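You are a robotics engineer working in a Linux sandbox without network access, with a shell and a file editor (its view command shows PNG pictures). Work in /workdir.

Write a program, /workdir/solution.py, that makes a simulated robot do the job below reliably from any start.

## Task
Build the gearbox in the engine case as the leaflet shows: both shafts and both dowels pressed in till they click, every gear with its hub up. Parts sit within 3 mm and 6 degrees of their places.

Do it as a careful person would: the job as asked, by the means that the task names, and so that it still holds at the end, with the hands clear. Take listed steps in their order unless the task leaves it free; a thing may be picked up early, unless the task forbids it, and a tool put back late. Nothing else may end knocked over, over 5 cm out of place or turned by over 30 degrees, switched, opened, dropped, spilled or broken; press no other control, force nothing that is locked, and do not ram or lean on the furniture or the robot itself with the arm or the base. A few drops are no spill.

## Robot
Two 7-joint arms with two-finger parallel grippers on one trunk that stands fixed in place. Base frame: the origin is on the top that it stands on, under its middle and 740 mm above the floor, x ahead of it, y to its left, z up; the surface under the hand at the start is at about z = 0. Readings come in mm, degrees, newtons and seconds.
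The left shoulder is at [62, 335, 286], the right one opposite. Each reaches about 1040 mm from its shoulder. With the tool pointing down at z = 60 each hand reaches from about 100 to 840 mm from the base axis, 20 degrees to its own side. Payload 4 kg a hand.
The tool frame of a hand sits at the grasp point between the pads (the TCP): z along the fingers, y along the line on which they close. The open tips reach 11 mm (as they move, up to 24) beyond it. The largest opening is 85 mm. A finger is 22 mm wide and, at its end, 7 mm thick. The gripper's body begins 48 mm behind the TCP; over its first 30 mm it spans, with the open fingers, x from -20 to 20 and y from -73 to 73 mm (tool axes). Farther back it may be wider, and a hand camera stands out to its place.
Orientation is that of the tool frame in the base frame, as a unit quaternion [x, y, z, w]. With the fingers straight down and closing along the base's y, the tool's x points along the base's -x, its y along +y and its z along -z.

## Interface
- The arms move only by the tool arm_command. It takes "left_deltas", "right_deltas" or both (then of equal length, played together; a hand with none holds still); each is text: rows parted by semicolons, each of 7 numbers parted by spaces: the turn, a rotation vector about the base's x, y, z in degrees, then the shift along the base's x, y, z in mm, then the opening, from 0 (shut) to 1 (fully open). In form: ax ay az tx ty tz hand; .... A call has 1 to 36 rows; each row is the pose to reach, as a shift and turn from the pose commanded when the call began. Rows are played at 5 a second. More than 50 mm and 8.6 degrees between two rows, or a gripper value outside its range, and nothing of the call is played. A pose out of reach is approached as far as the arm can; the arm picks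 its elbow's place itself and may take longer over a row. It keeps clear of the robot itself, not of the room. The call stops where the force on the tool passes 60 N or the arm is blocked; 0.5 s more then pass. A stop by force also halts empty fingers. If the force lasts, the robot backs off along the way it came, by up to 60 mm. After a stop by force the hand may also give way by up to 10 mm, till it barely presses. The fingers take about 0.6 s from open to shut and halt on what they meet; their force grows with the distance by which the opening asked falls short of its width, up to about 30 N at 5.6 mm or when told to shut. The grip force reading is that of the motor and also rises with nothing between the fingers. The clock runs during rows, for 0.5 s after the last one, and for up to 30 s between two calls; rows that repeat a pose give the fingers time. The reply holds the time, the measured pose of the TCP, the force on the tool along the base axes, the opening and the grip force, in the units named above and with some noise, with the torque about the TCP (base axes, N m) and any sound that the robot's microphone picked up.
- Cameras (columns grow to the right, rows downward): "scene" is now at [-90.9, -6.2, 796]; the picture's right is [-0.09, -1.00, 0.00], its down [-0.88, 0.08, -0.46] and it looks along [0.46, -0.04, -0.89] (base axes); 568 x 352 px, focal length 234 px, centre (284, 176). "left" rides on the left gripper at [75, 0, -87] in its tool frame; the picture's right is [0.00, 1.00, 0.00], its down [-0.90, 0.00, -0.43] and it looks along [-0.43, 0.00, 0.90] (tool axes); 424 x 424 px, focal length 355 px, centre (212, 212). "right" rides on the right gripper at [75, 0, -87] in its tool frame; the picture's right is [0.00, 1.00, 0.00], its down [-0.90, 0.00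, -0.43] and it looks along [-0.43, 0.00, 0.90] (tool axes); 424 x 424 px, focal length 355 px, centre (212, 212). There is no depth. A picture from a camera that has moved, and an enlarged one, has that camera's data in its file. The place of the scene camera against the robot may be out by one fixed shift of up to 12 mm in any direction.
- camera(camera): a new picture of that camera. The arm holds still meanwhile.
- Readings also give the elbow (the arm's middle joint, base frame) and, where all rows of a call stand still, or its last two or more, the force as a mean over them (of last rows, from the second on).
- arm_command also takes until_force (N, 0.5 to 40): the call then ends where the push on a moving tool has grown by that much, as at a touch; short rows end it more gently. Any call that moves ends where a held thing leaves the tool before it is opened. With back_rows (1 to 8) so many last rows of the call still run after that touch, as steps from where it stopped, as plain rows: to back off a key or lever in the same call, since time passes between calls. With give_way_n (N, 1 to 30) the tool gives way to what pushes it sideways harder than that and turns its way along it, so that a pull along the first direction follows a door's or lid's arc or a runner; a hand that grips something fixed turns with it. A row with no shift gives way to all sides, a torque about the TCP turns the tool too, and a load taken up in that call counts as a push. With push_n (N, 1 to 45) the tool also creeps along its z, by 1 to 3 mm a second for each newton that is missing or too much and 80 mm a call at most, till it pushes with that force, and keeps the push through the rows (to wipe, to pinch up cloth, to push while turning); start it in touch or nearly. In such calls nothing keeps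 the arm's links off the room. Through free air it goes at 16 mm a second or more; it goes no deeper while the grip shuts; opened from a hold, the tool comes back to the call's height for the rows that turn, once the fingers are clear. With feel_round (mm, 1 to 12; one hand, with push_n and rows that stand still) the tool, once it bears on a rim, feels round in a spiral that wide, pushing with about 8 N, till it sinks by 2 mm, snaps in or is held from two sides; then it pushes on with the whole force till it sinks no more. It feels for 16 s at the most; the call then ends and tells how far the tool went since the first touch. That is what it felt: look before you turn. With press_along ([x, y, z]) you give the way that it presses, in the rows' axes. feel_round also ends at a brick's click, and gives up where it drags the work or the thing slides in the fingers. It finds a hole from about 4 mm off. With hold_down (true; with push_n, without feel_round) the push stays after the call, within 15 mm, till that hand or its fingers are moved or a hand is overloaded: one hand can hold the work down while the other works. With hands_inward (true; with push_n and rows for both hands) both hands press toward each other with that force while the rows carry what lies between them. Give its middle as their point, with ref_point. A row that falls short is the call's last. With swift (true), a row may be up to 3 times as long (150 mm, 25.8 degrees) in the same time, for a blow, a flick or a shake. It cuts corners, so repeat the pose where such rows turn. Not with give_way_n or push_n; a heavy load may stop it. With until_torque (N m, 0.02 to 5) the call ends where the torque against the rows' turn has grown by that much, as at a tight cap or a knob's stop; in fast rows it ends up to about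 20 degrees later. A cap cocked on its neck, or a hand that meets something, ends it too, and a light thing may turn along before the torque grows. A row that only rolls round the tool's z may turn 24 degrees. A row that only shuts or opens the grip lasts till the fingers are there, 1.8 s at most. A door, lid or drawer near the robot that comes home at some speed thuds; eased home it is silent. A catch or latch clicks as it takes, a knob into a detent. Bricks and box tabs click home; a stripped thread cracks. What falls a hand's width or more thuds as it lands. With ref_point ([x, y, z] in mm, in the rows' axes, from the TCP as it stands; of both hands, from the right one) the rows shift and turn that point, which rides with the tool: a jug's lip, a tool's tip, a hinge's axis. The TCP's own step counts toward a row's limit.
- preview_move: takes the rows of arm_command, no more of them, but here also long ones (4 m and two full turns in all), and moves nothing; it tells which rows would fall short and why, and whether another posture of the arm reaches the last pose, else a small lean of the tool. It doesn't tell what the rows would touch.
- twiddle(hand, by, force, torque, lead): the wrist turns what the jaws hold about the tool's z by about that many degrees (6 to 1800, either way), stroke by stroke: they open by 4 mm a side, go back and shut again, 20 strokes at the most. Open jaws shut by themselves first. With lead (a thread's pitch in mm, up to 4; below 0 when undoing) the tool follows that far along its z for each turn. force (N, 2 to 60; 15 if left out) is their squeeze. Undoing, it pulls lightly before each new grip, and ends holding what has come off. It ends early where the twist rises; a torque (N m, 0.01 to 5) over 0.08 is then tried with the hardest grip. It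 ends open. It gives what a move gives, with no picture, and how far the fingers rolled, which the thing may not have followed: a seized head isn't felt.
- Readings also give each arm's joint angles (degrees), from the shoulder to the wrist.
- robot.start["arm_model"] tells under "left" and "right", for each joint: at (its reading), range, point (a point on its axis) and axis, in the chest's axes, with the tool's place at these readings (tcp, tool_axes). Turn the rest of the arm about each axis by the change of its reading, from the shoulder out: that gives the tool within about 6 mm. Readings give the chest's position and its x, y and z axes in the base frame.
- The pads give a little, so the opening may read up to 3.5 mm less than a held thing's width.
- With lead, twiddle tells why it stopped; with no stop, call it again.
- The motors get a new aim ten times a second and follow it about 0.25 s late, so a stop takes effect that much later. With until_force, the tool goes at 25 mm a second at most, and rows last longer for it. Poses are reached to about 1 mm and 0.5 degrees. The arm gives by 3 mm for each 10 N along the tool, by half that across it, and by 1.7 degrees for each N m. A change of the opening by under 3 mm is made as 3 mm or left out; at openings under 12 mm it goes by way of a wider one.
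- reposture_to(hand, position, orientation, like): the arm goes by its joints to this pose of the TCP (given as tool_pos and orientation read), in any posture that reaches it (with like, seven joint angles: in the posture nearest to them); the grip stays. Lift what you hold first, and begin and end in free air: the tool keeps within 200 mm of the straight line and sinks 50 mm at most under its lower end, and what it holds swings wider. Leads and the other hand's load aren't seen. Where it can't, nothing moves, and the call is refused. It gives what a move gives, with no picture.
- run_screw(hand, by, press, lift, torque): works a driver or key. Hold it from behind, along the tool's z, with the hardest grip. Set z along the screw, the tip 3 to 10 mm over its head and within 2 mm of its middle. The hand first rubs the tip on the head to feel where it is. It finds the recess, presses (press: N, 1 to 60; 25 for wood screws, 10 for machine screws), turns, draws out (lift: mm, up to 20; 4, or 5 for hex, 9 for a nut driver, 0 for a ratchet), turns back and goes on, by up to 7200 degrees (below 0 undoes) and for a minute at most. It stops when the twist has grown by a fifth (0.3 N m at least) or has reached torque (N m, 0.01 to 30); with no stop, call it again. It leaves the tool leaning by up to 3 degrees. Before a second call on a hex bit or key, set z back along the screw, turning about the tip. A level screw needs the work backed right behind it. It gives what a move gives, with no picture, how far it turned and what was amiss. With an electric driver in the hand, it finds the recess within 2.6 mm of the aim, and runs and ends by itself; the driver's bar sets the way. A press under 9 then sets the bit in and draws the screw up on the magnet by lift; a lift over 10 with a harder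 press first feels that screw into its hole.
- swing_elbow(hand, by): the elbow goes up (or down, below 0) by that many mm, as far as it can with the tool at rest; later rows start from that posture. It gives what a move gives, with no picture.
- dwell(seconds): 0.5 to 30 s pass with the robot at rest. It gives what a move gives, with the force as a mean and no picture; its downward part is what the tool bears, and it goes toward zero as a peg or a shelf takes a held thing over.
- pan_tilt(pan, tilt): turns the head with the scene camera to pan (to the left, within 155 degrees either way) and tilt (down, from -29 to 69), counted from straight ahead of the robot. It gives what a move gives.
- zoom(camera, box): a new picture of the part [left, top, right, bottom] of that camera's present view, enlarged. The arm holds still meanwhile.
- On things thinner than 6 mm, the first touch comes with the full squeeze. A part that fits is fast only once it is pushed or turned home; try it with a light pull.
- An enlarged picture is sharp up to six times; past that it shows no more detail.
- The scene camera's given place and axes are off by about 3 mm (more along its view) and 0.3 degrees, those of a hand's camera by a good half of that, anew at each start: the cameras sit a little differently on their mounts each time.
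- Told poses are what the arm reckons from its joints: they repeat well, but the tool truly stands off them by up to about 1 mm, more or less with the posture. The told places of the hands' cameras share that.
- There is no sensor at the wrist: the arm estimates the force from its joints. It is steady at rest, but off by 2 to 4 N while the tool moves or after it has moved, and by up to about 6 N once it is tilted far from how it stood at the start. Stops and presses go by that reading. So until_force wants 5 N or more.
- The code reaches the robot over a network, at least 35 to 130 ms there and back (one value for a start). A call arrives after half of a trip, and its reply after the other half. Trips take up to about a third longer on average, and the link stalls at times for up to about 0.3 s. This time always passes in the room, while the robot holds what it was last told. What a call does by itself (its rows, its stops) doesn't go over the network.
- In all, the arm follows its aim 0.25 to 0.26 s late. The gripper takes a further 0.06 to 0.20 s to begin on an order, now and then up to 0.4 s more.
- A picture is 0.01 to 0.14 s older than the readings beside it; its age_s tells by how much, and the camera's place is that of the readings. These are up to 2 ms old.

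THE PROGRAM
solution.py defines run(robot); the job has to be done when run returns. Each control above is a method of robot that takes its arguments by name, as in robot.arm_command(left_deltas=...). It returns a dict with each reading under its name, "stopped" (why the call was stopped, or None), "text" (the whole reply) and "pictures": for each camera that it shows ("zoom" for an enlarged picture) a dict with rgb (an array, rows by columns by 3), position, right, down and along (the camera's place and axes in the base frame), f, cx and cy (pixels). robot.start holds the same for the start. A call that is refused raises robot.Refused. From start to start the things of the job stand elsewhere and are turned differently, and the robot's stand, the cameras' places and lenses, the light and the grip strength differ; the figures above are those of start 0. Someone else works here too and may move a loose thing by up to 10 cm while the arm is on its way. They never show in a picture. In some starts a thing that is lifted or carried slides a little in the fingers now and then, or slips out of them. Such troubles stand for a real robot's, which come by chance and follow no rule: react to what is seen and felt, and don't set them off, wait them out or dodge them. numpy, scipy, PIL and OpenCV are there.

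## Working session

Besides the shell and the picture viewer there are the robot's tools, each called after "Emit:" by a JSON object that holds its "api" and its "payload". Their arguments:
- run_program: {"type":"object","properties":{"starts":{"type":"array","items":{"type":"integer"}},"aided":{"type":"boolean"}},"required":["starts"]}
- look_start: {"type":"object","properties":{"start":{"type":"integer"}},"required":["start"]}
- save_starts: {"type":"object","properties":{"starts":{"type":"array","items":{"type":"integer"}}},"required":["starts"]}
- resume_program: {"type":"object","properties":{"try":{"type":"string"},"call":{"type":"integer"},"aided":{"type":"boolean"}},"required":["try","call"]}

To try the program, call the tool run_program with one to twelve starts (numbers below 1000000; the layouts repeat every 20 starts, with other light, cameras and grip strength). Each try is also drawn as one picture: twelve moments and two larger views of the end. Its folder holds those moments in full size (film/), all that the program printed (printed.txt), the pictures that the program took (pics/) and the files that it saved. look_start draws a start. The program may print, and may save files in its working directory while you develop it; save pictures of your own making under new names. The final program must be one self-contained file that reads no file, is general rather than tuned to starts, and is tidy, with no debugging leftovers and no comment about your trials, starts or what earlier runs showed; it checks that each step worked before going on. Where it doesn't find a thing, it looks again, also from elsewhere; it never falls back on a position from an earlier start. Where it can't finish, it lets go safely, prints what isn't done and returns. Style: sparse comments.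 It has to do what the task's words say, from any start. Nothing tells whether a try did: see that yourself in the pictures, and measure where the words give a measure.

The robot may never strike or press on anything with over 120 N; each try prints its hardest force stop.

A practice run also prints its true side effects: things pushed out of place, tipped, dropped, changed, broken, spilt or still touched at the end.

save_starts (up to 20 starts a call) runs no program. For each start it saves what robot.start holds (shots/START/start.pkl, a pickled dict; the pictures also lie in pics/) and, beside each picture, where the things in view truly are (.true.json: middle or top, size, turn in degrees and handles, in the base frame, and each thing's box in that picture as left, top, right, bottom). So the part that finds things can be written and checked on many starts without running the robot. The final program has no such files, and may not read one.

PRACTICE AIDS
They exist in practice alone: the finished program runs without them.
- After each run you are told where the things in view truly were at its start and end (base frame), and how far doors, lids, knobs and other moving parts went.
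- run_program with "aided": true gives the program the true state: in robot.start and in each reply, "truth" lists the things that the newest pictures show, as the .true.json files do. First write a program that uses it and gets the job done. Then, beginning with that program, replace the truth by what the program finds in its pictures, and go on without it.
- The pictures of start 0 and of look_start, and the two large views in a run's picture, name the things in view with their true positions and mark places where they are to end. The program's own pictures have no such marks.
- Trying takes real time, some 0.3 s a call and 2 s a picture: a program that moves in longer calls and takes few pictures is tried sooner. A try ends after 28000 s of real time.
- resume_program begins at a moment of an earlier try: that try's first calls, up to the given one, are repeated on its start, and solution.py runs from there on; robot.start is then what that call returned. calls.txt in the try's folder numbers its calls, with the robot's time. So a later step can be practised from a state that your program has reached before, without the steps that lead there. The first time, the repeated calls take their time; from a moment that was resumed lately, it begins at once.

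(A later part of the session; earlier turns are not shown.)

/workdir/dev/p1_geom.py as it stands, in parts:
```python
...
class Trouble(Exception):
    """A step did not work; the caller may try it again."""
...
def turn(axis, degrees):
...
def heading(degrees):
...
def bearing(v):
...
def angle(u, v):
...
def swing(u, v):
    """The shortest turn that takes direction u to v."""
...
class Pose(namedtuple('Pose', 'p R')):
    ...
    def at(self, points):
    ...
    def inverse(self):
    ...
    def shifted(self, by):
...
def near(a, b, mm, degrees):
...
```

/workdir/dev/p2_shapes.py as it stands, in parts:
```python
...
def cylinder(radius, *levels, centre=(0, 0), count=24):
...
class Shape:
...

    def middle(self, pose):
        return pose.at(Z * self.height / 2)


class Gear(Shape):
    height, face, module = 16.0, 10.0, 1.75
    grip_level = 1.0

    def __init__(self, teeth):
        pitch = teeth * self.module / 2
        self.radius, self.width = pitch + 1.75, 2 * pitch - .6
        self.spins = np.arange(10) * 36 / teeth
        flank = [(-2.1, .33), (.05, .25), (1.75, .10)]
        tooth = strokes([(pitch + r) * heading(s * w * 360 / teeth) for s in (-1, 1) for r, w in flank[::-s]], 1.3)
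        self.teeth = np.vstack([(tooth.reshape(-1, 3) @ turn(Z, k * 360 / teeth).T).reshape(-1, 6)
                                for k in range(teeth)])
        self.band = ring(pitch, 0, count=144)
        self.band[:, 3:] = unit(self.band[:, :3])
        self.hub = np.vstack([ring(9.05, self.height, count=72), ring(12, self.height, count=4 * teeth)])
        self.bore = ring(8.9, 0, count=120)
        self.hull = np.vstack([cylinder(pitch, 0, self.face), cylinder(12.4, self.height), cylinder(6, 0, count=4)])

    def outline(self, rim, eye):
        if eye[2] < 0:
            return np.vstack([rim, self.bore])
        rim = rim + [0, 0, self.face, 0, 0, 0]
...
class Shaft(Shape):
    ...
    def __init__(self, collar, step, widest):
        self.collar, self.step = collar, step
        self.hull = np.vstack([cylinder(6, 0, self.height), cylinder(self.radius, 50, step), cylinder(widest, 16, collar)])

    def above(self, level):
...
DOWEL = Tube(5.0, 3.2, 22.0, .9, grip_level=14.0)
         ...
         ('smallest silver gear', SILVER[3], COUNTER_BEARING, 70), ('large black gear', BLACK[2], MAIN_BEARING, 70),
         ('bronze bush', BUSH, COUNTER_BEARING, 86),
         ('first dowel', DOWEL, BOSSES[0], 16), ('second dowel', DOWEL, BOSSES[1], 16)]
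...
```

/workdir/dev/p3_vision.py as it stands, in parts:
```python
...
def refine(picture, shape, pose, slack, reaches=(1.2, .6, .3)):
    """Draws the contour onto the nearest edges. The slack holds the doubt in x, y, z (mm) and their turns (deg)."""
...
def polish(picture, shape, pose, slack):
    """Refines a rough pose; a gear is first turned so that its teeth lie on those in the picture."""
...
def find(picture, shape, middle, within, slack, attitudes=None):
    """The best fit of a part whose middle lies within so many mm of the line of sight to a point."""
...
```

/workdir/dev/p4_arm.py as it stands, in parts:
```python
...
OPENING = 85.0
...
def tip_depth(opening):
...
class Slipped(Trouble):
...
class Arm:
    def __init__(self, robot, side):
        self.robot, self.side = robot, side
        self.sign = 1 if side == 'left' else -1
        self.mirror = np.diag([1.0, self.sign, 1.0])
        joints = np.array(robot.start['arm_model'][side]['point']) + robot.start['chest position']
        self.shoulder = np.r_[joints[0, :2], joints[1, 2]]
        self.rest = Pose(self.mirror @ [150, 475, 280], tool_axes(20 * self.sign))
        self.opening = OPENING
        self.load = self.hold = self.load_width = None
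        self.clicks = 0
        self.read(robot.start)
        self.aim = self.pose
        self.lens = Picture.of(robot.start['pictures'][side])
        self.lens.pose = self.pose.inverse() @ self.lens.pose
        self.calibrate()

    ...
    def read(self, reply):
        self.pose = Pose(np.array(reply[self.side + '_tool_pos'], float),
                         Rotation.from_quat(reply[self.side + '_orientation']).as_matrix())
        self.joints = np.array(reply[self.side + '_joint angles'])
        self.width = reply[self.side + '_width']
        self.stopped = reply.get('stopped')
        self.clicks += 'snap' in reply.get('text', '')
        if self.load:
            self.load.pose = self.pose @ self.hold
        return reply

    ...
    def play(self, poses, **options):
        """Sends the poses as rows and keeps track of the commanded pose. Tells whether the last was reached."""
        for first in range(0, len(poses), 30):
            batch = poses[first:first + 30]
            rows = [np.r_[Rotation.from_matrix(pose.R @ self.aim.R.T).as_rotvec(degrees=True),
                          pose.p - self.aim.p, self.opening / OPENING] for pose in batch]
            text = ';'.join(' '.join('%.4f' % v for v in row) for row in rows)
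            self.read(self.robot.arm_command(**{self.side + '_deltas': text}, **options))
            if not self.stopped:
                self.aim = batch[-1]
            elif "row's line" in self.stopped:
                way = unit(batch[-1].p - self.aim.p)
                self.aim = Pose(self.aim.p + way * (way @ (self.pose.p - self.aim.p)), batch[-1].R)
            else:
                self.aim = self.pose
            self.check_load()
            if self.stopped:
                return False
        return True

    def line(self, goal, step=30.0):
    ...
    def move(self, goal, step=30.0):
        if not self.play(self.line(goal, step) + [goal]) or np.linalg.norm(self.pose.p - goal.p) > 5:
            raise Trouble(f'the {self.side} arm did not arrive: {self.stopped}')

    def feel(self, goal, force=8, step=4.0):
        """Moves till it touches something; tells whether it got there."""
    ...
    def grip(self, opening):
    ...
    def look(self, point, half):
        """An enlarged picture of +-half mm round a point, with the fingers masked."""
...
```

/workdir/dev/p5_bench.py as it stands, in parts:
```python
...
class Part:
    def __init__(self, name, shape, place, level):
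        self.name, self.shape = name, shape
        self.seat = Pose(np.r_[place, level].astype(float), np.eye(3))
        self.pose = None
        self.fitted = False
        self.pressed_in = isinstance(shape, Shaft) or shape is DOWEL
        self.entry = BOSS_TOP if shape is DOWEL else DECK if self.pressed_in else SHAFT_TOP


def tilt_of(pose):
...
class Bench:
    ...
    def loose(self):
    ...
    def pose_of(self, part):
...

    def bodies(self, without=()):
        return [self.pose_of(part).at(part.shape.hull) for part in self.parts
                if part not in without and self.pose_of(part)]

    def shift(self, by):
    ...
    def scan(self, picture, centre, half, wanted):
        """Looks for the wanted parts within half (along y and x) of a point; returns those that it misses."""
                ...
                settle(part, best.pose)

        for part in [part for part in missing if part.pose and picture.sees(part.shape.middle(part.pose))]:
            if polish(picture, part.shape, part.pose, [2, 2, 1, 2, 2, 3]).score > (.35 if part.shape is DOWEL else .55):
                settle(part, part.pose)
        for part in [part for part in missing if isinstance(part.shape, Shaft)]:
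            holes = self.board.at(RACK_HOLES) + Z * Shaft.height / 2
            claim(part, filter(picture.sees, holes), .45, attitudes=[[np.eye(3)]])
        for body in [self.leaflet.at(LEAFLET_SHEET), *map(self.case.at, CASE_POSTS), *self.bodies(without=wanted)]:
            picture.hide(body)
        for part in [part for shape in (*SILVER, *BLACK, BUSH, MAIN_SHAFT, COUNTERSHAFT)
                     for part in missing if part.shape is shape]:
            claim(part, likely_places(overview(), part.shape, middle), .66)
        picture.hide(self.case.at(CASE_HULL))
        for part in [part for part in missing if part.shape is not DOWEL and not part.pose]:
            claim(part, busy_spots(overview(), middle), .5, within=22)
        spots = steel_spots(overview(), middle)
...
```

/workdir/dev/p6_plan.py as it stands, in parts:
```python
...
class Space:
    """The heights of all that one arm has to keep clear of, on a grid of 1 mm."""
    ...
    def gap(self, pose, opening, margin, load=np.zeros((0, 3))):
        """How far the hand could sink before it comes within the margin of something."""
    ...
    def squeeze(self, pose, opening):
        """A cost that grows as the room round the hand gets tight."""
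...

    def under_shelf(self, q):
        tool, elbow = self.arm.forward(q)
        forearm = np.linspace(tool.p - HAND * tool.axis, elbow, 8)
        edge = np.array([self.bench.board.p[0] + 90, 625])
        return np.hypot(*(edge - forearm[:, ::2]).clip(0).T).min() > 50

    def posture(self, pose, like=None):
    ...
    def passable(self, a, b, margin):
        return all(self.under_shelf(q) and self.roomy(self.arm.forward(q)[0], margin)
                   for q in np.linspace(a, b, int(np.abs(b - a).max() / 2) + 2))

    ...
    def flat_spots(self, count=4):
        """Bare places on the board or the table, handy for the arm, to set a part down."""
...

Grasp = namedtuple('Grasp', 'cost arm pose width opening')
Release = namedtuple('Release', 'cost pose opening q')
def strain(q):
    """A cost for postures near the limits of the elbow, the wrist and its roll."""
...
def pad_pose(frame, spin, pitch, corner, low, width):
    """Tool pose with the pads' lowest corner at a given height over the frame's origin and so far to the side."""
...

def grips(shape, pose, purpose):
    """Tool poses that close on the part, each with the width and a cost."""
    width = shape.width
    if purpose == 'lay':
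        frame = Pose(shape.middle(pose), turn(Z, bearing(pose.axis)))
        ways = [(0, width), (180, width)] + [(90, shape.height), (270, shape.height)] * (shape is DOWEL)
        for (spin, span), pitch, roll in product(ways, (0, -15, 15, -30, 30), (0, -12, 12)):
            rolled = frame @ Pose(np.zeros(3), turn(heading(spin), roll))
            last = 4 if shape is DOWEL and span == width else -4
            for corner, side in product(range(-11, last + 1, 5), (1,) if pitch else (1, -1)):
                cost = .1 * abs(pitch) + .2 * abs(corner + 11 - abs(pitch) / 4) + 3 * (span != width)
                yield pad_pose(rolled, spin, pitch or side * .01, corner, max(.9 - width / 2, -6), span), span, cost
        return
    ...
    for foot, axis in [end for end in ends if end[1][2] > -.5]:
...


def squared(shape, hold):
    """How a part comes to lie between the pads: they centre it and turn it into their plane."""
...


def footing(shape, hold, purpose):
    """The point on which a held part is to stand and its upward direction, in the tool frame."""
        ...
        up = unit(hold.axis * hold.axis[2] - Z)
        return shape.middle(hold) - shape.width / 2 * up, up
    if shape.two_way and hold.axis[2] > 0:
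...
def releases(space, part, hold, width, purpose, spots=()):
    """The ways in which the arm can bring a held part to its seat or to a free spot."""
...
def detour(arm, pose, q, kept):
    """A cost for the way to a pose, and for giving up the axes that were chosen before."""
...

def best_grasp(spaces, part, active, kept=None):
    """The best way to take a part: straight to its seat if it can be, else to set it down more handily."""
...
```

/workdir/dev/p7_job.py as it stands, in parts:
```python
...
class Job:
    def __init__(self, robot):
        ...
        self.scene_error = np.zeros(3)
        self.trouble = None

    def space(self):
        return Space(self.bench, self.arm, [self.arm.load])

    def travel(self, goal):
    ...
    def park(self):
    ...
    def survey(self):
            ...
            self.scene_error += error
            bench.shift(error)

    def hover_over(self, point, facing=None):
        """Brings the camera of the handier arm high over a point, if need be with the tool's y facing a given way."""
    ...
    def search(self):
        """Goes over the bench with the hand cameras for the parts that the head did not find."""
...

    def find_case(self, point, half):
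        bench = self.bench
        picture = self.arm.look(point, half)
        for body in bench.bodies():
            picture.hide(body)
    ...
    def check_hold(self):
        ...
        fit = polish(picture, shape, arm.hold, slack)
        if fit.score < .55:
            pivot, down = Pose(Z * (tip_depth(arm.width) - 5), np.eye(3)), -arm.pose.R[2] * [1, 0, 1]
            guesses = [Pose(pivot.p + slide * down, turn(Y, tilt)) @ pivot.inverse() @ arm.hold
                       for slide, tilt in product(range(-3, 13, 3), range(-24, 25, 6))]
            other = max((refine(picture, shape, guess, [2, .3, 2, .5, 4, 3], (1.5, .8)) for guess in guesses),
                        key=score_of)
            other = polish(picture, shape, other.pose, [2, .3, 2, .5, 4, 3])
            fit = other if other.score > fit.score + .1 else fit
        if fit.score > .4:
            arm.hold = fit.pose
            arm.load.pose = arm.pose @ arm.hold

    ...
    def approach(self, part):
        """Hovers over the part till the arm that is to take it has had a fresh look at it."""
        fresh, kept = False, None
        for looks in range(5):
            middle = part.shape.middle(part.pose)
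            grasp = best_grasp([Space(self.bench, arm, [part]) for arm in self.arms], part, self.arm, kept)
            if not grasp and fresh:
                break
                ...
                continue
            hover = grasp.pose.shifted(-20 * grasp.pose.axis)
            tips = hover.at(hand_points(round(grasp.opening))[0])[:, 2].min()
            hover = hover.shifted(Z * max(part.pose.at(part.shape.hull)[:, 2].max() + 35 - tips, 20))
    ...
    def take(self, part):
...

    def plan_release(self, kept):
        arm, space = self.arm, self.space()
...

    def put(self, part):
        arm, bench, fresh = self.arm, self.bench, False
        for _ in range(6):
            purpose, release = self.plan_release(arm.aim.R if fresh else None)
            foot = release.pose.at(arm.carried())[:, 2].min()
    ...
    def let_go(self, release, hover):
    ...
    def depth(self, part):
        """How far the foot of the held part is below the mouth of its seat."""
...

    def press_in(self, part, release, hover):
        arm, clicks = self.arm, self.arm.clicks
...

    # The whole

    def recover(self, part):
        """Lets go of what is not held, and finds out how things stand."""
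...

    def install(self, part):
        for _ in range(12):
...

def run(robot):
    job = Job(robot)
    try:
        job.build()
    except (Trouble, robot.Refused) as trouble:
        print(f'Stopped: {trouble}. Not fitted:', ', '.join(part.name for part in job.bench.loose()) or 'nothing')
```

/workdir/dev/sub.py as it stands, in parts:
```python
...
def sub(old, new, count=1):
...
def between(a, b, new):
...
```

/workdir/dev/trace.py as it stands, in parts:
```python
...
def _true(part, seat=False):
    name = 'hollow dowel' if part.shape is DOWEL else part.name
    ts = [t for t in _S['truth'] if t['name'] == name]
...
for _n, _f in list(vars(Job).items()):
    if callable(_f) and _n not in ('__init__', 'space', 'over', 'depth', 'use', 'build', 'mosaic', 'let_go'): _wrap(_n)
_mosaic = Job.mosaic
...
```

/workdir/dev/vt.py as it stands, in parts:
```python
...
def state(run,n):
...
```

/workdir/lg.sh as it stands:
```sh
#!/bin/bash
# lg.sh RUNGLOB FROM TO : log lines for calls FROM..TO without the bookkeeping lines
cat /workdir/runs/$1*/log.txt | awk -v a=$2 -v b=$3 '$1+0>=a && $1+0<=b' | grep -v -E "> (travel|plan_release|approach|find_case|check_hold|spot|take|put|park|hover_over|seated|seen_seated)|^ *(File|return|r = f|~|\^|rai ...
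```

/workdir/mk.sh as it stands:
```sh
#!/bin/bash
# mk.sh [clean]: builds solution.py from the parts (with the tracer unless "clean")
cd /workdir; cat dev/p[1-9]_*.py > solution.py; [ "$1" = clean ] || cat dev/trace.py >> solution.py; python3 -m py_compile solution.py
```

```bash
cd /workdir; ./lg.sh 022_start15 290 303 150; cat > /tmp/c3.py <<'E'
exec(open('/workdir/dev/vt.py').read())
job=state('022_start15',302); b=job.bench; part=b.parts[11]
print(b.board.p,b.leaflet.p,part.pose, DOWEL.middle(part.pose),bearing(part.pose.axis))
sp=[Space(b,a,[part]) for a in job.arms]
for purpose in ('stand','lay'):
  for s in sp:
    rows=[]
    for pose,width,cost in grips(DOWEL,part.pose,purpose):
        q=s.posture(pose); q2=s.posture(pose.shifted(60*Z-20*pose.axis))
        rows.append((round(min(s.gap(pose,width,1),s.gap(pose,width+4,1)),1),width,round(bearing(pose.R[:,0])),round(180-tilt_of(pose)),q is not None,q2 is not None, s.arm.posture(pose) is not None))
    print(purpose,s.arm.side,[tuple(map(float,r)) for r in sorted(rows,reverse=True)[:12]])
E
python3 /tmp/c3.py; ls runs/022_start15/o30*
```

```text
290 508.2 . arm l [291.8 147.1 112. ] az195 t0.1 F [-0.7 -0.3 -1. ] w 10.0 
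291 508.2 ~ refine 0.91 [326.2 38.7 27. ] moved [ 0.2 0.3 -0.3] tilt 0.1
292 508.2 ~ polish 0.78 [ 0.1 0.1 27.3] moved [-0. 0.1 0.2] tilt 180.0
292 508.2 = None TRUE [291.0, 147.0, 85.0] t179 err [ 0.7 0.1 -0.3]
292 508.2 = fit 0.0 [291.8 146.8 68.2] open 22
292 508.2 > press_in first dowel
293 510.1 . arm l [291.7 147. 80.5] az195 t0.2 F [-0.5 -0.2 0.4] w 10.0 
294 513.1 . arm l {'uf': 8} [291.5 147.2 69.2] az195 t0.2 F [0. 0.7 0.1] w 10.0 ['row 10 : FORCE']
295 515.3 . arm l {'uf': 30} [291.6 147. 63.8] az195 t0.1 F [-1.9 2.1 14.6] w 9.6 ['heard: snap']
296 516.1 . arm l [291.6 147. 63.7] az195 t0.2 F [ 0.1 0.1 -0.8] w 9.6 
297 517.3 . arm l [291.6 147. 63.6] az195 t0.2 F [ 0. 0.1 -1.1] w 21.6 
298 518.8 . arm l [291.3 147. 122.5] az195 t0.1 F [-1.3 -1.5 -0.9] w 21.6 
298 518.8 > install second dowel
299 521.6 . arm l [291.4 147. 189.7] az195 t0.1 F [ 0.5 -0.1 -1. ] w 43.6 
300 525.9 . rep l [475.9 44.1 179.8] az-69 t44.0 F [0.4 1.8 0.1] w 43.6 
301 527.5 . arm l [475. 44.3 86.1] az-69 t44.0 F [ 0.7 0.1 -0.6] w 43.6 
302 527.5 ~ find 0.80 [488.5 16.8 7.4] moved [ 9.6 1.6 -10.1] tilt 87.4
302 527.5 ~ refine 0.82 [488.5 16.2 5. ] moved [ 0. -0.1 0. ] tilt 90.0
302 527.5 = True TRUE [489.0, 16.0, 5.0] t90 err [-0.5 0.2 0. ]
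302 527.5 TROUBLE no way to take the second dowel
302 527.5 > recover second dowel
303 531.3 . arm l [475.1 44.1 86.4] az-68 t44.0 F [ 0.7 0.1 -0.5] w 53.6 
303 531.3 > survey 
[349.58  59.54   0.  ] [531.88  61.16   0.02] Pose(p=array([491.8 ,   5.72,   5.  ]), R=array([[-0.  , -0.95, -0.3 ],
       [-0.  , -0.3 ,  0.95],
       [-1.  ,  0.  , -0.  ]])) [488.46  16.2    5.  ] 107.68338832693479
stand left [(-9.5, 10.0, 119.0, 46.0, 1.0, 1.0, 1.0), (-9.5, 10.0, -56.0, 56.0, 1.0, 1.0, 1.0), (-9.5, 10.0, -61.0, 46.0, 1.0, 1.0, 1.0), (-10.0, 10.0, 116.0, 37.0, 1.0, 1.0, 1.0), (-10.0, 10.0, -64.0, 37.0, 1.0, 1.0, 1.0), (-11.1, 10.0, 108.0, 45.0, 1.0, 1.0, 1.0), (-11.1, 10.0, 108.0, 35.0, 1.0, 1.0, 1.0), (-11.1, 10.0, 108.0, 35.0, 1.0, 0.0, 1.0), (-11.1, 10.0, -72.0, 55.0, 0.0, 0.0, 0.0), (-11.1, 10.0, -72.0, 45.0, 0.0, 1.0, 0.0), (-11.1, 10.0, -72.0, 35.0, 1.0, 1.0, 1.0), (-11.1, 10.0, -72.0, 35.0, 1.0, 0.0, 1.0)]
stand right [(-9.5, 10.0, 119.0, 46.0, 0.0, 0.0, 0.0), (-9.5, 10.0, -56.0, 56.0, 0.0, 0.0, 0.0), (-9.5, 10.0, -61.0, 46.0, 0.0, 0.0, 0.0), (-10.0, 10.0, 116.0, 37.0, 1.0, 1.0, 1.0), (-10.0, 10.0, -64.0, 37.0, 1.0, 1.0, 1.0), (-11.1, 10.0, 108.0, 45.0, 1.0, 1.0, 1.0), (-11.1, 10.0, 108.0, 35.0, 1.0, 1.0, 1.0), (-11.1, 10.0, 108.0, 35.0, 1.0, 1.0, 1.0), (-11.1, 10.0, -72.0, 55.0, 1.0, 0.0, 1.0), (-11.1, 10.0, -72.0, 45.0, 1.0, 1.0, 1.0), (-11.1, 10.0, -72.0, 35.0, 1.0, 1.0, 1.0), (-11.1, 10.0, -72.0, 35.0, 1.0, 1.0, 1.0)]
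lay left [(-4.5, 22.0, -159.0, 19.0, 1.0, 1.0, 1.0), (-7.3, 22.0, -162.0, 15.0, 1.0, 1.0, 1.0), (-8.3, 22.0, -162.0, 15.0, 1.0, 1.0, 1.0), (-8.5, 10.0, 104.0, 19.0, 1.0, 1.0, 1.0), (-8.5, 10.0, -76.0, 19.0, 1.0, 1.0, 1.0), (-8.7, 22.0, 14.0, 19.0, 1.0, 1.0, 1.0), (-8.7, 22.0, 11.0, 32.0, 1.0, 1.0, 1.0), (-8.7, 22.0, -162.0, 12.0, 1.0, 1.0, 1.0), (-8.7, 22.0, -162.0, 12.0, 1.0, 1.0, 1.0), (-8.7, 22.0, -162.0, 12.0, 1.0, 1.0, 1.0), (-8.7, 22.0, -166.0, 19.0, 1.0, 1.0, 1.0), (-9.0, 10.0, 115.0, 32.0, 1.0, 1.0, 1.0)]
lay right [(-4.5, 22.0, -159.0, 19.0, 0.0, 0.0, 0.0), (-7.3, 22.0, -162.0, 15.0, 0.0, 0.0, 0.0), (-8.3, 22.0, -162.0, 15.0, 0.0, 0.0, 0.0), (-8.5, 10.0, 104.0, 19.0, 1.0, 1.0, 1.0), (-8.5, 10.0, -76.0, 19.0, 1.0, 1.0, 1.0), (-8.7, 22.0, 14.0, 19.0, 1.0, 1.0, 1.0), (-8.7, 22.0, 11.0, 32.0, 1.0, 1.0, 1.0), (-8.7, 22.0, -162.0, 12.0, 0.0, 0.0, 0.0), (-8.7, 22.0, -162.0, 12.0, 0.0, 0.0, 0.0), (-8.7, 22.0, -162.0, 12.0, 0.0, 0.0, 0.0), (-8.7, 22.0, -166.0, 19.0, 0.0, 0.0, 0.0), (-9.0, 10.0, 115.0, 32.0, 1.0, 1.0, 1.0)]
runs/022_start15/o302_spot.jpg
```

View /workdir/runs/022_start15/o302_spot.jpg

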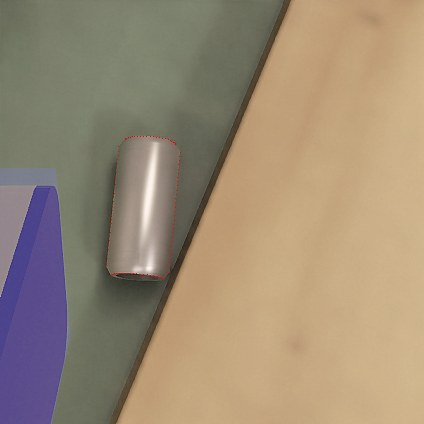

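```bash
cd /workdir; grep -E "^==|hollow dowel|bronze|parts board" layouts.txt | cut -c1-70 | sed -E 's/ +/ /g; s/^(== [0-9]+).*/\1/' | tr '\n' ' ' | sed 's/== /\n/g; s/hollow dowel/D/g; s/gearbox parts board/BOARD/g; s/bronze bush/B/g'
```

```text
0  B [297, -425, 6] y 160.0 t 180  BOARD [350, -40, 15] y -90.0 t 0  D [420, -115, 17] y -4.0 t 90  D [500, 59, 5] y 135.0 t 90 
1  BOARD [350, -40, 15] y -90.0 t 0  D [424, -31, 18] y -73.0 t 84  D [461, -137, 17] y 101.0 t 90 
2  B [476, -248, 18] y -88.0 t 0  BOARD [350, 60, 15] y -90.0 t 0  D [411, 203, 17] y 169.0 t 90 
3  B [271, -373, 18] y 36.0 t 0  BOARD [300, -40, 15] y -90.0 t 0  D [364, 109, 17] y -90.0 t 90  D [429, -157, 17] y -159.0 t 90 
4  B [204, -418, 6] y 160.0 t 0  BOARD [350, -40, 15] y -90.0 t 0  D [310, 118, 17] y 146.0 t 90  D [501, 177, 5] y 177.0 t 90 
5  BOARD [300, 10, 15] y -90.0 t 0  D [373, 134, 18] y 75.0 t 96 
6  B [351, -172, 18] y 95.0 t 0  BOARD [300, 60, 15] y -90.0 t 0  D [392, 229, 17] y -38.0 t 90  D [422, -162, 17] y 177.0 t 90 
7  B [378, -438, 18] y 7.0 t 0  BOARD [300, -90, 15] y -90.0 t 0  D [255, -270, 17] y 105.0 t 90  D [427, -55, 17] y 134.0 t 90 
8  B [272, -248, 18] y -113.0 t 0  BOARD [300, 60, 15] y -90.0 t 0 
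9  B [452, -379, 18] y 115.0 t 0  BOARD [350, -40, 15] y -90.0 t 0  D [479, -125, 17] y -140.0 t 90 
10  B [298, -233, 18] y 85.0 t 0  BOARD [350, 110, 15] y -90.0 t 0  D [416, 24, 19] y -85.0 t 78  D [507, 175, 5] y -47.0 t 90 
11  B [439, -320, 12] y -21.0 t 38  BOARD [300, -40, 15] y -90.0 t 0  D [382, -190, 17] y -30.0 t 90 
12  B [416, -370, 18] y 85.0 t 0  BOARD [350, -40, 15] y -90.0 t 0  D [503, 22, 5] y -165.0 t 90 
13  B [297, -424, 6] y 25.0 t 0  BOARD [350, -40, 15] y -90.0 t 0  D [404, 117, 17] y 135.0 t 90  D [468, 119, 17] y 177.0 t 90 
14  B [301, -431, 6] y 45.0 t 0  BOARD [350, -40, 15] y -90.0 t 0  D [439, 49, 17] y 139.0 t 90  D [498, -192, 5] y 151.0 t 90 
15  B [394, -201, 18] y -164.0 t 0  BOARD [350, 60, 15] y -90.0 t 0  D [341, 201, 18] y -1.0 t 85  D [489, 16, 5] y -162.0 t 90 
16  B [401, -267, 18] y -117.0 t 0  BOARD [350, 60, 15] y -90.0 t 0  D [431, 169, 17] y 168.0 t 90  D [477, -167, 17] y -112.0 t 90 
17  B [360, -254, 18] y 88.0 t 0  BOARD [350, 60, 15] y -90.0 t 0  D [392, -166, 17] y -10.0 t 90  D [468, -52, 17] y 104.0 t 90 
18  B [354, -417, 6] y 80.0 t 0  BOARD [300, -40, 15] y -90.0 t 0  D [438, 58, 5] y -164.0 t 90  D [454, 161, 5] y 63.0 t 90 
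19  B [418, -365, 18] y 115.0 t 0  BOARD [300, -40, 15] y -90.0 t 0  D [407, -164, 17] y 49.0 t 90  D [444, 122, 5] y -107.0 t 90 
```

```bash
cd /workdir; for f in runs/0{18,19,20,21,22}*/log.txt; do awk -v f=$(basename $(dirname $f)) '/> put /{p=$0; sub(/.*> put /,"",p)} /\. (arm|rep)/{match($0,/ t[0-9.]+ F/); tt=substr($0,RSTART,RLENGTH)} /> check_hold/{k=0;s=""} /~ polish/{k++; s=s " | " $0} /= None TRUE/{ if (k>1) print f,p,tt,s,$0}' $f; done | sed -E 's/ +/ /g; s/[0-9]+ [0-9.]+ ~ polish//g; s/[0-9]+ [0-9.]+ = None//' | cut -c1-260
```

```text
020_start7 small silver gear t0.1 F |  0.02 [ 0.1 0.1 14.4] moved [ 0.2 0.1 -0.2] tilt 179.0 |  0.70 [-0.7 -0.2 21.3] moved [ 0.1 -0. -0.2] tilt 179.3  TRUE [274.0, -154.0, 146.0] t1 err [-0.5 -1.1 -0.6]
021_start11 middle black gear t59.8 F |  0.55 [ 1.9 0. 23.6] moved [-1.3 0. 0.8] tilt 126.2 |  0.60 [-0.7 -0. 27.1] moved [-0.4 -0. 0.6] tilt 126.0  TRUE [275.0, -62.0, 152.0] t0 err [ 0.4 -1. 1.1]
021_start12 small black gear t40.1 F |  0.50 [ 3.2 0. 22.8] moved [-0.9 0. 2.3] tilt 138.6 |  0.47 [ 1.9 0.1 24.6] moved [-0.4 0. 0.6] tilt 138.9  TRUE [326.0, -61.0, 152.0] t0 err [-0.1 -1.6 -1.1]
022_start10 silver countershaft t0.1 F |  0.53 [ 0.1 -0. 14.6] moved [ 0. -0. 0.9] tilt 179.9 |  0.54 [ 1.4 -0. 13.8] moved [0.1 0. 0.1] tilt 179.9  TRUE [325.0, 46.0, 122.0] t0 err [ 0.6 0.1 -0.3]
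022_start13 silver countershaft t10.1 F |  0.55 [-1.1 -0.1 14.7] moved [ 0. -0.1 -0.3] tilt 170.3 |  0.63 [-5.4 -0.2 18.5] moved [-0.9 -0.1 1.3] tilt 160.9  TRUE [325.0, -103.0, 123.0] t0 err [ 1.2 -0.8 0.7]
022_start17 black main shaft t0.3 F |  0.33 [-0.3 0. 15. ] moved [-0. 0. 1.6] tilt 180.0 |  0.71 [-1.4 -0. 33.9] moved [-1. -0.1 5.9] tilt 176.9  TRUE [325.0, 38.0, 100.0] t0 err [ 0.9 -0.5 1.4]
```

```bash
cd /workdir; grep -h "stopped in row" runs/022_start1[0-4]/calls.txt | head -3; grep -rh "the commanded" runs/022_start10/*.txt | head -3; grep -h "stopped" runs/022_*/log.txt | sed -E 's/.*\[.stopped/stopped/; s/row [0-9]+//; s/(left|right) hand//' | cut -c1-200 | sort | uniq -c | sort -rn | head -20; grep -h -o "heard: [a-z ,]*" runs/02*/log.txt | sort | uniq -c; cat runs/022_start10/printed.txt | head -30
```

```text
     20 stopped in  (): FORCE']
      1 stopped in  (): the held thing left the tool']
      1 stopped (): the held thing left the tool']
      1 281 479.8     . arm r {'push_n': 10, 'feel_round': 2.5, 'press_along': [0, 0, -1]} [312.3 141.4  58.8] az-15 t46.7 F [-0.1  1.4  1.6] w 9.9 ['the right tool went since the first touch: [0.6, 1.0, -7.7
      1  94 163.7     . rep r  [305.7 -28.2 167.2] az78 t0.4 F [ 1.  -0.6  0. ] w 0.0 ['heard: thud', 'stopped (): the held thing left the tool']
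      1     raise Trouble(f'the {self.side} arm did not arrive: {self.stopped}')
     61 heard: snap
      2 heard: thud
fitted 12, 336 calls, sim 571 s, real 411 s ['238:first dowel is not between fingers']
```

```bash
cd /workdir; cat > /tmp/e1.py <<'E'
exec(open('/workdir/dev/sub.py').read())
# pieces
sub('''    def middle(self, pose):
        return pose.at(Z * self.height / 2)
''','''    def pieces(self):
        return [self.hull]

    def middle(self, pose):
        return pose.at(Z * self.height / 2)
''')
sub('''        self.collar, self.step = collar, step
        self.hull = np.vstack([cylinder(6, 0, self.height), cylinder(self.radius, 50, step), cylinder(widest, 16, collar)])
''','''        self.collar, self.step, self.widest = collar, step, widest
        self.hull = np.vstack(self.pieces())

    def pieces(self):
        return [cylinder(6, 0, self.height), cylinder(self.radius, 16, self.step), cylinder(self.widest, 16, self.collar)]
''')
sub('''        self.hull = np.vstack([cylinder(pitch, 0, self.face), cylinder(12.4, self.height), cylinder(6, 0, count=4)])
''','''        self.hull = np.vstack([cylinder(pitch, 0, self.face), cylinder(12.4, self.height), cylinder(6, 0, count=4)])

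    def pieces(self):
        return [cylinder(self.radius, 0, self.face), cylinder(self.hub_width / 2, 0, self.height)]
''')
sub('''    height, face, module = 16.0, 10.0, 1.75
''','''    height, face, hub_width, module = 16.0, 10.0, 24.8, 1.75
''')
sub('''        return [self.pose_of(part).at(part.shape.hull) for part in self.parts
                if part not in without and self.pose_of(part)]''','''        return [self.pose_of(part).at(piece * [swell, swell, 1]) for part in self.parts
                if part not in without and self.pose_of(part) for piece in part.shape.pieces()]''')
sub('def bodies(self, without=()):','def bodies(self, without=(), swell=1.0):')
sub('*self.bodies(without=wanted)]','*self.bodies(wanted, 1.1)]')
sub('for body in bench.bodies():','for body in bench.bodies(swell=1.1):')
# shelf margin on ways
sub('def under_shelf(self, q):','def under_shelf(self, q, room=50):')
sub('.clip(0).T).min() > 50','.clip(0).T).min() > room')
sub('all(self.under_shelf(q) and self.roomy','all(self.under_shelf(q, 44) and self.roomy')
# aim
sub('''            if not self.stopped:
                self.aim = batch[-1]
            elif "row's line" in self.stopped:''','''            if not self.stopped and 'push_n' not in options:
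                self.aim = batch[-1]
            elif "row's line" in (self.stopped or ''):''')
sub('''        if not self.play(self.line(goal, step) + [goal]) or np.linalg.norm(self.pose.p - goal.p) > 5:
            raise Trouble(f'the {self.side} arm did not arrive: {self.stopped}')
''','''        if self.play(self.line(goal, step) + [goal]) and not near(self.pose, goal, 2, 2) and self.force < 8:
            self.aim = self.pose
            self.play(self.line(goal, step) + [goal])
        if self.stopped or not near(self.pose, goal, 5, 5):
            raise Trouble(f'the {self.side} arm did not arrive: {self.stopped}')
''')
sub('''        self.width = reply[self.side + '_width']
''','''        self.width = reply[self.side + '_width']
        self.force = np.linalg.norm(reply[self.side + '_ft_force'])
''')
E
python3 /tmp/e1.py; grep -n "lay\b" dev/p6_plan.py | head; cat /tmp/b4.py
```

```text
138:    if purpose == 'lay':
171:    if purpose == 'lay':
218:    for purpose in ('fit', 'stand', 'lay'):
219:        if purpose == 'lay' and abs(part.pose.axis[2]) >= .5:
exec(open('/workdir/dev/vt.py').read())
# plan every loose part of every layout from the truth
import json
def pose_from(t,shape,board):
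    c=np.array(t['centre']); tl=t['tilt']
    if 5<tl<60:
        l=board.local(c); d=np.array([np.sign(l[0]),0,0]) if abs(l[0])-350>abs(l[1])-130 else np.array([0,np.sign(l[1]),0]); d=board.R@d
        R=swing(Z,unit(Z*np.cos(np.radians(tl))+d*np.sin(np.radians(tl))))
    elif 60<=tl<120: R=turn(Z,t['yaw'] if 'yaw' in t else 0)@turn(Y,90)
    else: R=np.eye(3)
    return Pose(c-R[:,2]*shape.height/2,R)
for n in map(int,sys.argv[1:]):
    T=truth(n); job=Job(Fake(n)); b=job.bench
    bc=[t for t in T if t['name']=='gearbox parts board'][0]['centre']; R=turn(Z,-90)
    b.board=Pose(np.array([bc[0],bc[1],0.]),R); b.case=Pose(np.array([bc[0]-25,bc[1]-22,14.]),R); b.leaflet=Pose(np.array([bc[0]+181,bc[1],0.]),R)
    dow=[t for t in T if t['name']=='hollow dowel']
    for p in b.parts:
        ts=[dow.pop()] if p.shape is DOWEL and dow else [t for t in T if t['name']==p.name]
        if ts: p.pose=pose_from(ts[0],p.shape,b.board)
    for a in job.arms: a.aim=a.pose=a.rest; a.joints=a.posture(a.rest)
    s=''
    for p in b.parts:
        if p.pose and not p.pressed_in:
            g=best_grasp([Space(b,a,[p]) for a in job.arms],p,job.arm)
            if not g: s+=' NONE:%s%s'%(p.name,p.shape.middle(p.pose).round())
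            else:
                job.arm=g.arm; hold=squared(p.shape,g.pose.inverse()@p.pose); rel=angle(g.pose.axis,-p.pose.axis)
                fit=bool(releases(Space(b,g.arm,[p]),p,hold,g.width,'fit'))
                s+=' %s%.0f'%(g.arm.side[0],g.cost)+('/p%.0f'%rel if rel>5 else '')+('' if fit else '*')
        p.fitted=True
    print(n,s,flush=True)
```

```bash
cd /workdir; cat > /tmp/e2.py <<'E'
exec(open('/workdir/dev/sub.py').read())
between('def grips(shape, pose, purpose):','def squared(','''def axial_grips(shape, foot, axis, sizes):
    """Grips from the upper end of a part that stands, with the hand leaning by one of the sizes."""
    frame = Pose(foot, np.eye(3) if axis[2] > .9975 else swing(Z, axis) @ turn(Z, bearing(axis)))
    for size, side, spin in product(sizes, (1, -1), range(0, 360, 15)):
        corner = -11 * max(1 - size / 35, .3)
        if size or side > 0:
            yield pad_pose(frame, spin, side * size, corner, shape.grip_level, shape.width), shape.width, .12 * size
            if isinstance(shape, Gear) and size <= 20:
                by_hub = pad_pose(frame, spin, side * size, corner, shape.face + 1, shape.hub_width)
                yield by_hub, shape.hub_width, 5 + .25 * size


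def slanted_grips(shape, foot, axis):
    """Grips on a lying part with which the hand can set it upright."""
    frame = Pose(foot, swing(Z, axis) @ turn(Z, bearing(axis)))
    for size, side, roll in product((35, 45, 55), (1, -1), (0, -12, 12)):
        corner = min(shape.width / 2 - .9 - 22 * np.cos(np.radians(size)), -3)
        low = 1.5 if shape.two_way else shape.grip_level
        pose = pad_pose(frame, 90 - 90 * side + roll, side * size, corner, low, shape.width)
        yield pose, shape.width, .1 * abs(size - 45)


def pinches(shape, pose):
    """Grips from above on a lying part, across it or on its ends, to get it out of a tight place."""
    frame = Pose(shape.middle(pose), turn(Z, bearing(pose.axis)))
    ways = [(0, shape.width, 0, 4)]
    for askew in range(-32, 33, 8) if shape is DOWEL else [0] * (shape.height < OPENING):
        span = shape.height * np.cos(np.radians(askew)) + shape.width * np.sin(np.radians(abs(askew)))
        ways.append((90 + askew, span, 3 + .25 * abs(askew), -2))
    for (spin, span, cost, last), back, pitch, roll in product(ways, (0, 180), (0, -15, 15, -30, 30), (0, -12, 12)):
        rolled = frame @ Pose(np.zeros(3), turn(heading(spin), roll))
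        for corner, side in product(range(-11, last + 1, 3), (1,) if pitch else (1, -1)):
            tool = pad_pose(rolled, spin + back, pitch or side * .01, corner, max(.9 - shape.width / 2, -6), span)
            yield tool, span, cost + .1 * abs(pitch) + .3 * abs(corner + 11 - abs(pitch) / 4)


def grips(shape, pose, purpose):
    """Tool poses that close on the part, each with the width and a cost."""
    ends = [(pose.p, pose.axis), (pose.at(Z * shape.height), -pose.axis)][:1 + shape.two_way]
    if purpose == 'lay':
        if abs(pose.axis[2]) <= .5:
            yield from pinches(shape, pose)
        elif isinstance(shape, Gear) and pose.axis[2] < 0:
            yield from axial_grips(shape, pose.at(Z * shape.face), -pose.axis, (35, 45, 55))
        return
    for foot, axis in ends:
        if axis[2] > .5:
            yield from axial_grips(shape, foot, axis, range(0, 11 if shape is DOWEL else 61, 10))
        elif axis[2] > -.5 and (purpose == 'stand' or shape is not DOWEL):
            yield from slanted_grips(shape, foot, axis)


''')
between('def best_grasp(',None,'''def room_for(space, pose, width):
    """The widest opening with which the fingers get to a pose, and how far they have to stay above it."""
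    shut = space.gap(pose, width, 1)
    for opening in (width + 14, width + 7, width + 4) if shut > -1.5 else ():
        gap = min(shut, space.gap(pose, opening, 1), space.gap(pose.shifted(-20 * pose.axis), opening, 1))
        if gap > -1.5:
            return opening, max(.5 - gap, 0)
    return None, None


def best_grasp(spaces, part, active, kept=None, tried=()):
    """The best way to take a part: straight to its seat if it can be, else to set it down more handily."""
    shape = part.shape
    for purpose in PURPOSES:
        found = []
        for space in spaces:
            arm, options = space.arm, {}
            spots = space.flat_spots() if purpose != 'fit' else ()
            for pose, width, cost in grips(shape, part.pose, purpose):
                opening, short = room_for(space, pose, width)
                q = space.posture(pose) if opening else None
                if q is None or space.posture(pose.shifted(60 * Z - 20 * pose.axis)) is None:
                    continue
                pose = pose.shifted(Z * short)
                hold = squared(shape, pose.inverse() @ part.pose)
                key = np.round(np.r_[footing(shape, hold, purpose)[1] * 8, width]).astype(int).tobytes()
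                if key not in options:
                    options[key] = releases(space, part, hold, width, purpose, spots)
                if options[key]:
                    cost += min(release.cost + np.abs(release.q - q).max() / 100 for release in options[key])
                    cost += (strain(q) + space.squeeze(pose, opening) + 40 / (opening - width)
                             + 1.5 * short + 6 * abs(pose.R[2, 1]) + angle(pose.axis, -Z) / 40
                             + detour(arm, pose, q, kept) + 1.5 * (arm is not active)
                             + 2 * sum(near(pose, other, 6, 20) for other in tried))
                    found.append(Grasp(cost, arm, pose, width, opening))
        if found:
            return min(found, key=lambda grasp: grasp.cost)
    return None
''')
sub('''Grasp = namedtuple(''','''PURPOSES = 'fit', 'stand', 'lay'
Grasp = namedtuple(''')
sub("for purpose in ('fit', 'stand', 'lay'):","for purpose in PURPOSES:")
sub("return shape.middle(hold) - shape.width / 2 * up, up","return shape.middle(hold) - shape.radius * up, up")
sub('''        self.fitted = False
''','''        self.fitted = False
        self.tried = []
        self.misses = 0
''')
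sub('''        fresh, kept = False, None
        for looks''','''        fresh, kept, tried = False, None, list(part.tried)
        for looks''')
sub('part, self.arm, kept)\n','part, self.arm, kept, tried)\n')
sub('''            hover = grasp.pose.shifted(-20 * grasp.pose.axis)
''','''            part.tried.append(grasp.pose)
            hover = grasp.pose.shifted(-20 * grasp.pose.axis)
''')
# clicks
sub("        self.clicks = 0\n","        self.clicked = False\n")
sub("self.clicks += 'snap' in reply.get('text', '')","self.clicked |= 'snap' in reply.get('text', '')")
between('    def press_in(','    # The whole','''    def clicked(self):
        return any(arm.clicked for arm in self.arms)

    def press_in(self, part, release, hover):
        arm = self.arm
        arm.move(hover.shifted(-31 * Z), 15)
        arm.feel(release.pose.shifted(-2 * Z), 8, 1.5)
        if self.depth(part) < 3:
            arm.play([arm.aim] * 10, push_n=10, feel_round=min(3 + 1.5 * part.misses, 6), press_along=[0, 0, -1])
        if self.depth(part) < 3:
            part.misses += 1
            arm.move(arm.aim.shifted(10 * Z), 10)
            arm.move(hover, 10)
            return
        if not self.clicked():
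            left = part.entry - part.seat.p[2] - self.depth(part)
            arm.feel(arm.aim.shifted(-Z * (left + 10)), 30, 1.5)
        arm.play([arm.aim.shifted(Z * (arm.pose.p[2] - arm.aim.p[2]))])
        self.let_go(release, hover.shifted(Z * part.shape.height / 2))
        part.pose = None
        self.press_home(part)

    def press_home(self, part):
        """Unless it has clicked, pushes on top of a part that stands in its seat with the shut fingers."""
        arm = self.arm
        if not self.clicked():
            top = self.bench.case.at(part.seat.at(Z * part.shape.height))
            above = Pose(top + Z * (tip_depth(0) + 25), swing(arm.aim.axis, -Z) @ arm.aim.R)
            self.travel(above)
            arm.grip(0)
            arm.feel(above.shifted(-40 * Z), 38, 2)
            arm.move(above)
        part.fitted = self.clicked()
        if not part.fitted:
            raise Trouble(f'the {part.name} did not click')

''')
between('    def install(','def run(robot):','''    def persist(self, step, part=None, tries=4):
        """Repeats a step till it tells that it is done."""
        trouble = None
        for _ in range(tries):
            try:
                if trouble and part:
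                    self.recover(part)
                trouble = None
                if step() is not False:
                    return
            except (Trouble, self.robot.Refused) as error:
                trouble = error
        raise Trouble(trouble or f'the {part.name} does not go on')

    def advance(self, part):
        """Takes the part and puts it in its seat, or down in a handier way; tells whether it is fitted."""
        if not part.fitted and not part.pose:
            self.search(part)
        if not part.fitted and not self.arm.load:
            self.take(part)
        if not part.fitted:
            self.put(part)
        return part.fitted

    def build(self):
        for arm in self.arms:
            self.persist(arm.wake)
        self.persist(self.survey)
        for part in self.bench.parts:
            for arm in self.arms:
                arm.clicked = False
            self.persist(lambda: self.advance(part), part, 20)

    def leave(self):
        """Sets down what is still in the hand and takes the arms out of the way."""
        arm = self.arm
        if arm.load:
            self.put(arm.load, PURPOSES[1:])
        if arm.opening < arm.width:
            arm.grip(arm.width + 10)
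        self.park()


''')
between('def run(robot):',None,'''def run(robot):
    job = Job(robot)
    for stage in (job.build, lambda: job.persist(job.leave)):
        try:
            stage()
        except Trouble as trouble:
            print(f'Stopped: {trouble}.')
    if job.bench.loose():
        print('Not fitted:', ', '.join(part.name for part in job.bench.loose()))
''')
sub('''        self.trouble = None

    def space''','''
    def space''')
sub('def plan_release(self, kept):','def plan_release(self, purposes, kept):')
sub('''        for purpose in PURPOSES:
            spots = space.flat_spots() if purpose != 'fit' else ()
            options = releases(space, arm.load''','''        for purpose in purposes:
            spots = space.flat_spots() if purpose != 'fit' else ()
            options = releases(space, arm.load''')
sub('def put(self, part):','def put(self, part, purposes=PURPOSES):')
sub('self.plan_release(arm.aim.R if fresh else None)','self.plan_release(purposes, arm.aim.R if fresh else None)')
# hold
between('''        if fit.score < .55:
            pivot''','''        if fit.score > .4:''','''        if fit.score < .55:
            pivot, down = Pose(Z * (tip_depth(arm.width) - 5), np.eye(3)), -arm.pose.R[2] * [1, 0, 1]
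            if isinstance(shape, Shaft):
                changes = product(range(-3, 37, 3), [0])
            else:
                changes, slack = product(range(-3, 13, 3), range(-24, 25, 6)), [2, .3, 2, .5, 4, 3]
            guesses = [Pose(pivot.p + slide * down, turn(Y, tilt)) @ pivot.inverse() @ arm.hold for slide, tilt in changes]
            other = max((refine(picture, shape, guess, slack, (1.5, .8)) for guess in guesses), key=score_of)
            other = polish(picture, shape, other.pose, slack)
            fit = other if other.score > fit.score + .1 else fit
''')
E
python3 /tmp/e2.py; grep -n "def search" -A18 dev/p7_job.py | head -5
```

```text
92:    def search(self):
93-        """Goes over the bench with the hand cameras for the parts that the head did not find."""
94-        bench = self.bench
95-        grid = [bench.board.at([x, y * way, 16]) for x, way in zip((-360, -180, 0, 180, 360), (1, -1, 1, -1, 1))
96-                for y in (-150, 0, 150)]
```

```bash
cd /workdir; cat > /tmp/e3.py <<'E'
exec(open('/workdir/dev/sub.py').read())
between('    def search(self):','    def find_case(self, point','''    def search(self):
        """Goes over the bench with the hand cameras for the parts that the head did not find."""
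        bench = self.bench
        lost = [part.lost_at for part in bench.loose() if not part.pose and part.lost_at is not None]
        grid = [bench.board.at([x, y * way, 16]) for x, way in zip((-360, -180, 0, 180, 360), (1, -1, 1, -1, 1))
                for y in (-150, 0, 150)]
        for place in lost + bench.suspects[:3] + grid:
            missing = [part for part in bench.loose() if not part.pose]
            if not missing:
                return
            try:
                self.hover_over(place)
            except Trouble:
                continue
            bench.scan(self.arm.look(place, 125), place, (125, 125), missing)
        bench.mistakes.clear()

''')
sub('''            part.pose = None
            raise Slipped(''','''            part.pose, part.lost_at = None, np.r_[self.pose.p[:2], 16]
            raise Slipped(''')
sub('''        self.pose = None
        self.fitted = False''','''        self.pose = self.lost_at = None
        self.fitted = False''')
sub('''            bench.shift(error)
''','''            bench.shift(error)
        self.search()
''')
sub('''        if not part.fitted and not part.pose:
            self.search(part)
''','')
sub('''        trouble = None
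        for _ in range(tries):
            try:
                if trouble and part:
                    self.recover(part)
                trouble = None
                if step() is not False:
                    return
            except (Trouble, self.robot.Refused) as error:
                trouble = error
        raise Trouble(trouble or f'the {part.name} does not go on')
''','''        trouble, past = None, []
        for _ in range(tries):
            try:
                if trouble and part:
                    self.recover(part)
                trouble = None
                if step() is not False:
                    return
            except (Trouble, self.robot.Refused) as error:
                trouble = error
                past.append(str(error))
                if past.count(str(error)) > 4 and not isinstance(error, Slipped):
                    break
        raise Trouble(trouble or f'the {part.name} does not go on')
''')
sub("'build', 'mosaic', 'let_go')","'build', 'mosaic', 'let_go', 'persist', 'clicked')")
E
python3 /tmp/e3.py; ./mk.sh; time python3 /tmp/c3.py 2>&1 | head -1; cat > /tmp/c4.py <<'E'
exec(open('/workdir/dev/vt.py').read())
for run,n,k in (('022_start15',302,11),('022_start11',222,10),('022_start11',222,11),('022_start11',222,9)):
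    job=state(run,n); b=job.bench; part=b.parts[k]; t=time.time()
    g=best_grasp([Space(b,a,[part]) for a in job.arms],part,job.arm); print(run,k,g and (round(g.cost,1),g.arm.side,g.pose.p,g.width,g.opening,round(180-tilt_of(g.pose)),round(bearing(g.pose.R[:,0]))),bearing(part.pose.axis),time.time()-t)
E
python3 /tmp/c4.py; (python3 /tmp/b4.py 0 1 2 3 4 5 6 7 8 9 & python3 /tmp/b4.py 10 11 12 13 14 15 16 17 18 19; wait)
```

```text
[349.58  59.54   0.  ] [531.88  61.16   0.02] Pose(p=array([491.8 ,   5.72,   5.  ]), R=array([[-0.  , -0.95, -0.3 ],
022_start15 11 (np.float64(17.2), 'left', array([497.45,  16.46,  25.07]), np.float64(23.904130868813006), np.float64(37.904130868813006), 0, -178) 107.68338832693479 2.431180000305176
022_start11 10 (np.float64(15.8), 'right', array([ 388.26, -178.82,   37.62]), 10.0, 24.0, 0, 60) 60.0437329596156 2.798426628112793
022_start11 11 (np.float64(16.1), 'left', array([287.84, 112.53,  38.29]), 10.0, 24.0, 49, 46) 46.21140427965166 0.828066349029541
022_start11 9 (np.float64(8.1), 'right', array([ 449.82, -319.13,   27.29]), 23.8, 37.8, 37, 2) 1.8377475197714042 0.6533348560333252
10  l13/p40 l6 l6 l6 l6 r8/p10 r7 r7/p10
0  r10/p10 r7 r6 r6 r8/p20 r5 l9/p20 r10/p10
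11  r8 r7 r6 r6 l14/p40 r7 r7/p20 r8
1  r7 l8 l7 l6 l8/p10 r6 l6
12  r7 l9 l12/p40 l10/p30 l6 r10/p20 r6/p10 r5
2  r8 l10/p10 l6 l6 l6 r8 r5 r6
13  r8 r7 r6 r7 l12/p30 r6 l6 r10/p10
3  r7 l10/p10 l6 l6 l9/p20 r11/p20 l8/p10 l9/p20
4  r8 l8 l7/p10 l6 l8/p10 r6 l8/p10 r13/p30
14  r8 r7 r6 r6 l8 r9/p10 l6 r10/p10
5  r9 l8 l8/p10 l7/p10 l14/p50 r10/p10 l8/p10
15  r8 l10/p10 l6 l10/p30 l6 r8 r7/p10 r6
6  r9/p10 l14/p40 r13/p20 r6 l8 r6 r6/p10 r7
16  r13/p40 l9 l6 l6 l6 r6 r5 r6
7  r8 r7 r6 r6 r11/p40 r5 l8/p10 r7
17  r11/p20 l8 l9/p10 l6 l6 r6 l8 l6
8  r7 l8 l6 l6 l6 l9/p20 l5 l6
18  r7 r7 r7 r7/p10 r10/p30 r5 l7 r7
9  r8 l8 l7 l6 r12/p30 r9/p20 r5 r5
19  r7 r7 r9/p10 r6 l8 r8/p10 l6 r7
real	0m3.198s
user	0m2.902s
sys	0m0.200s
```

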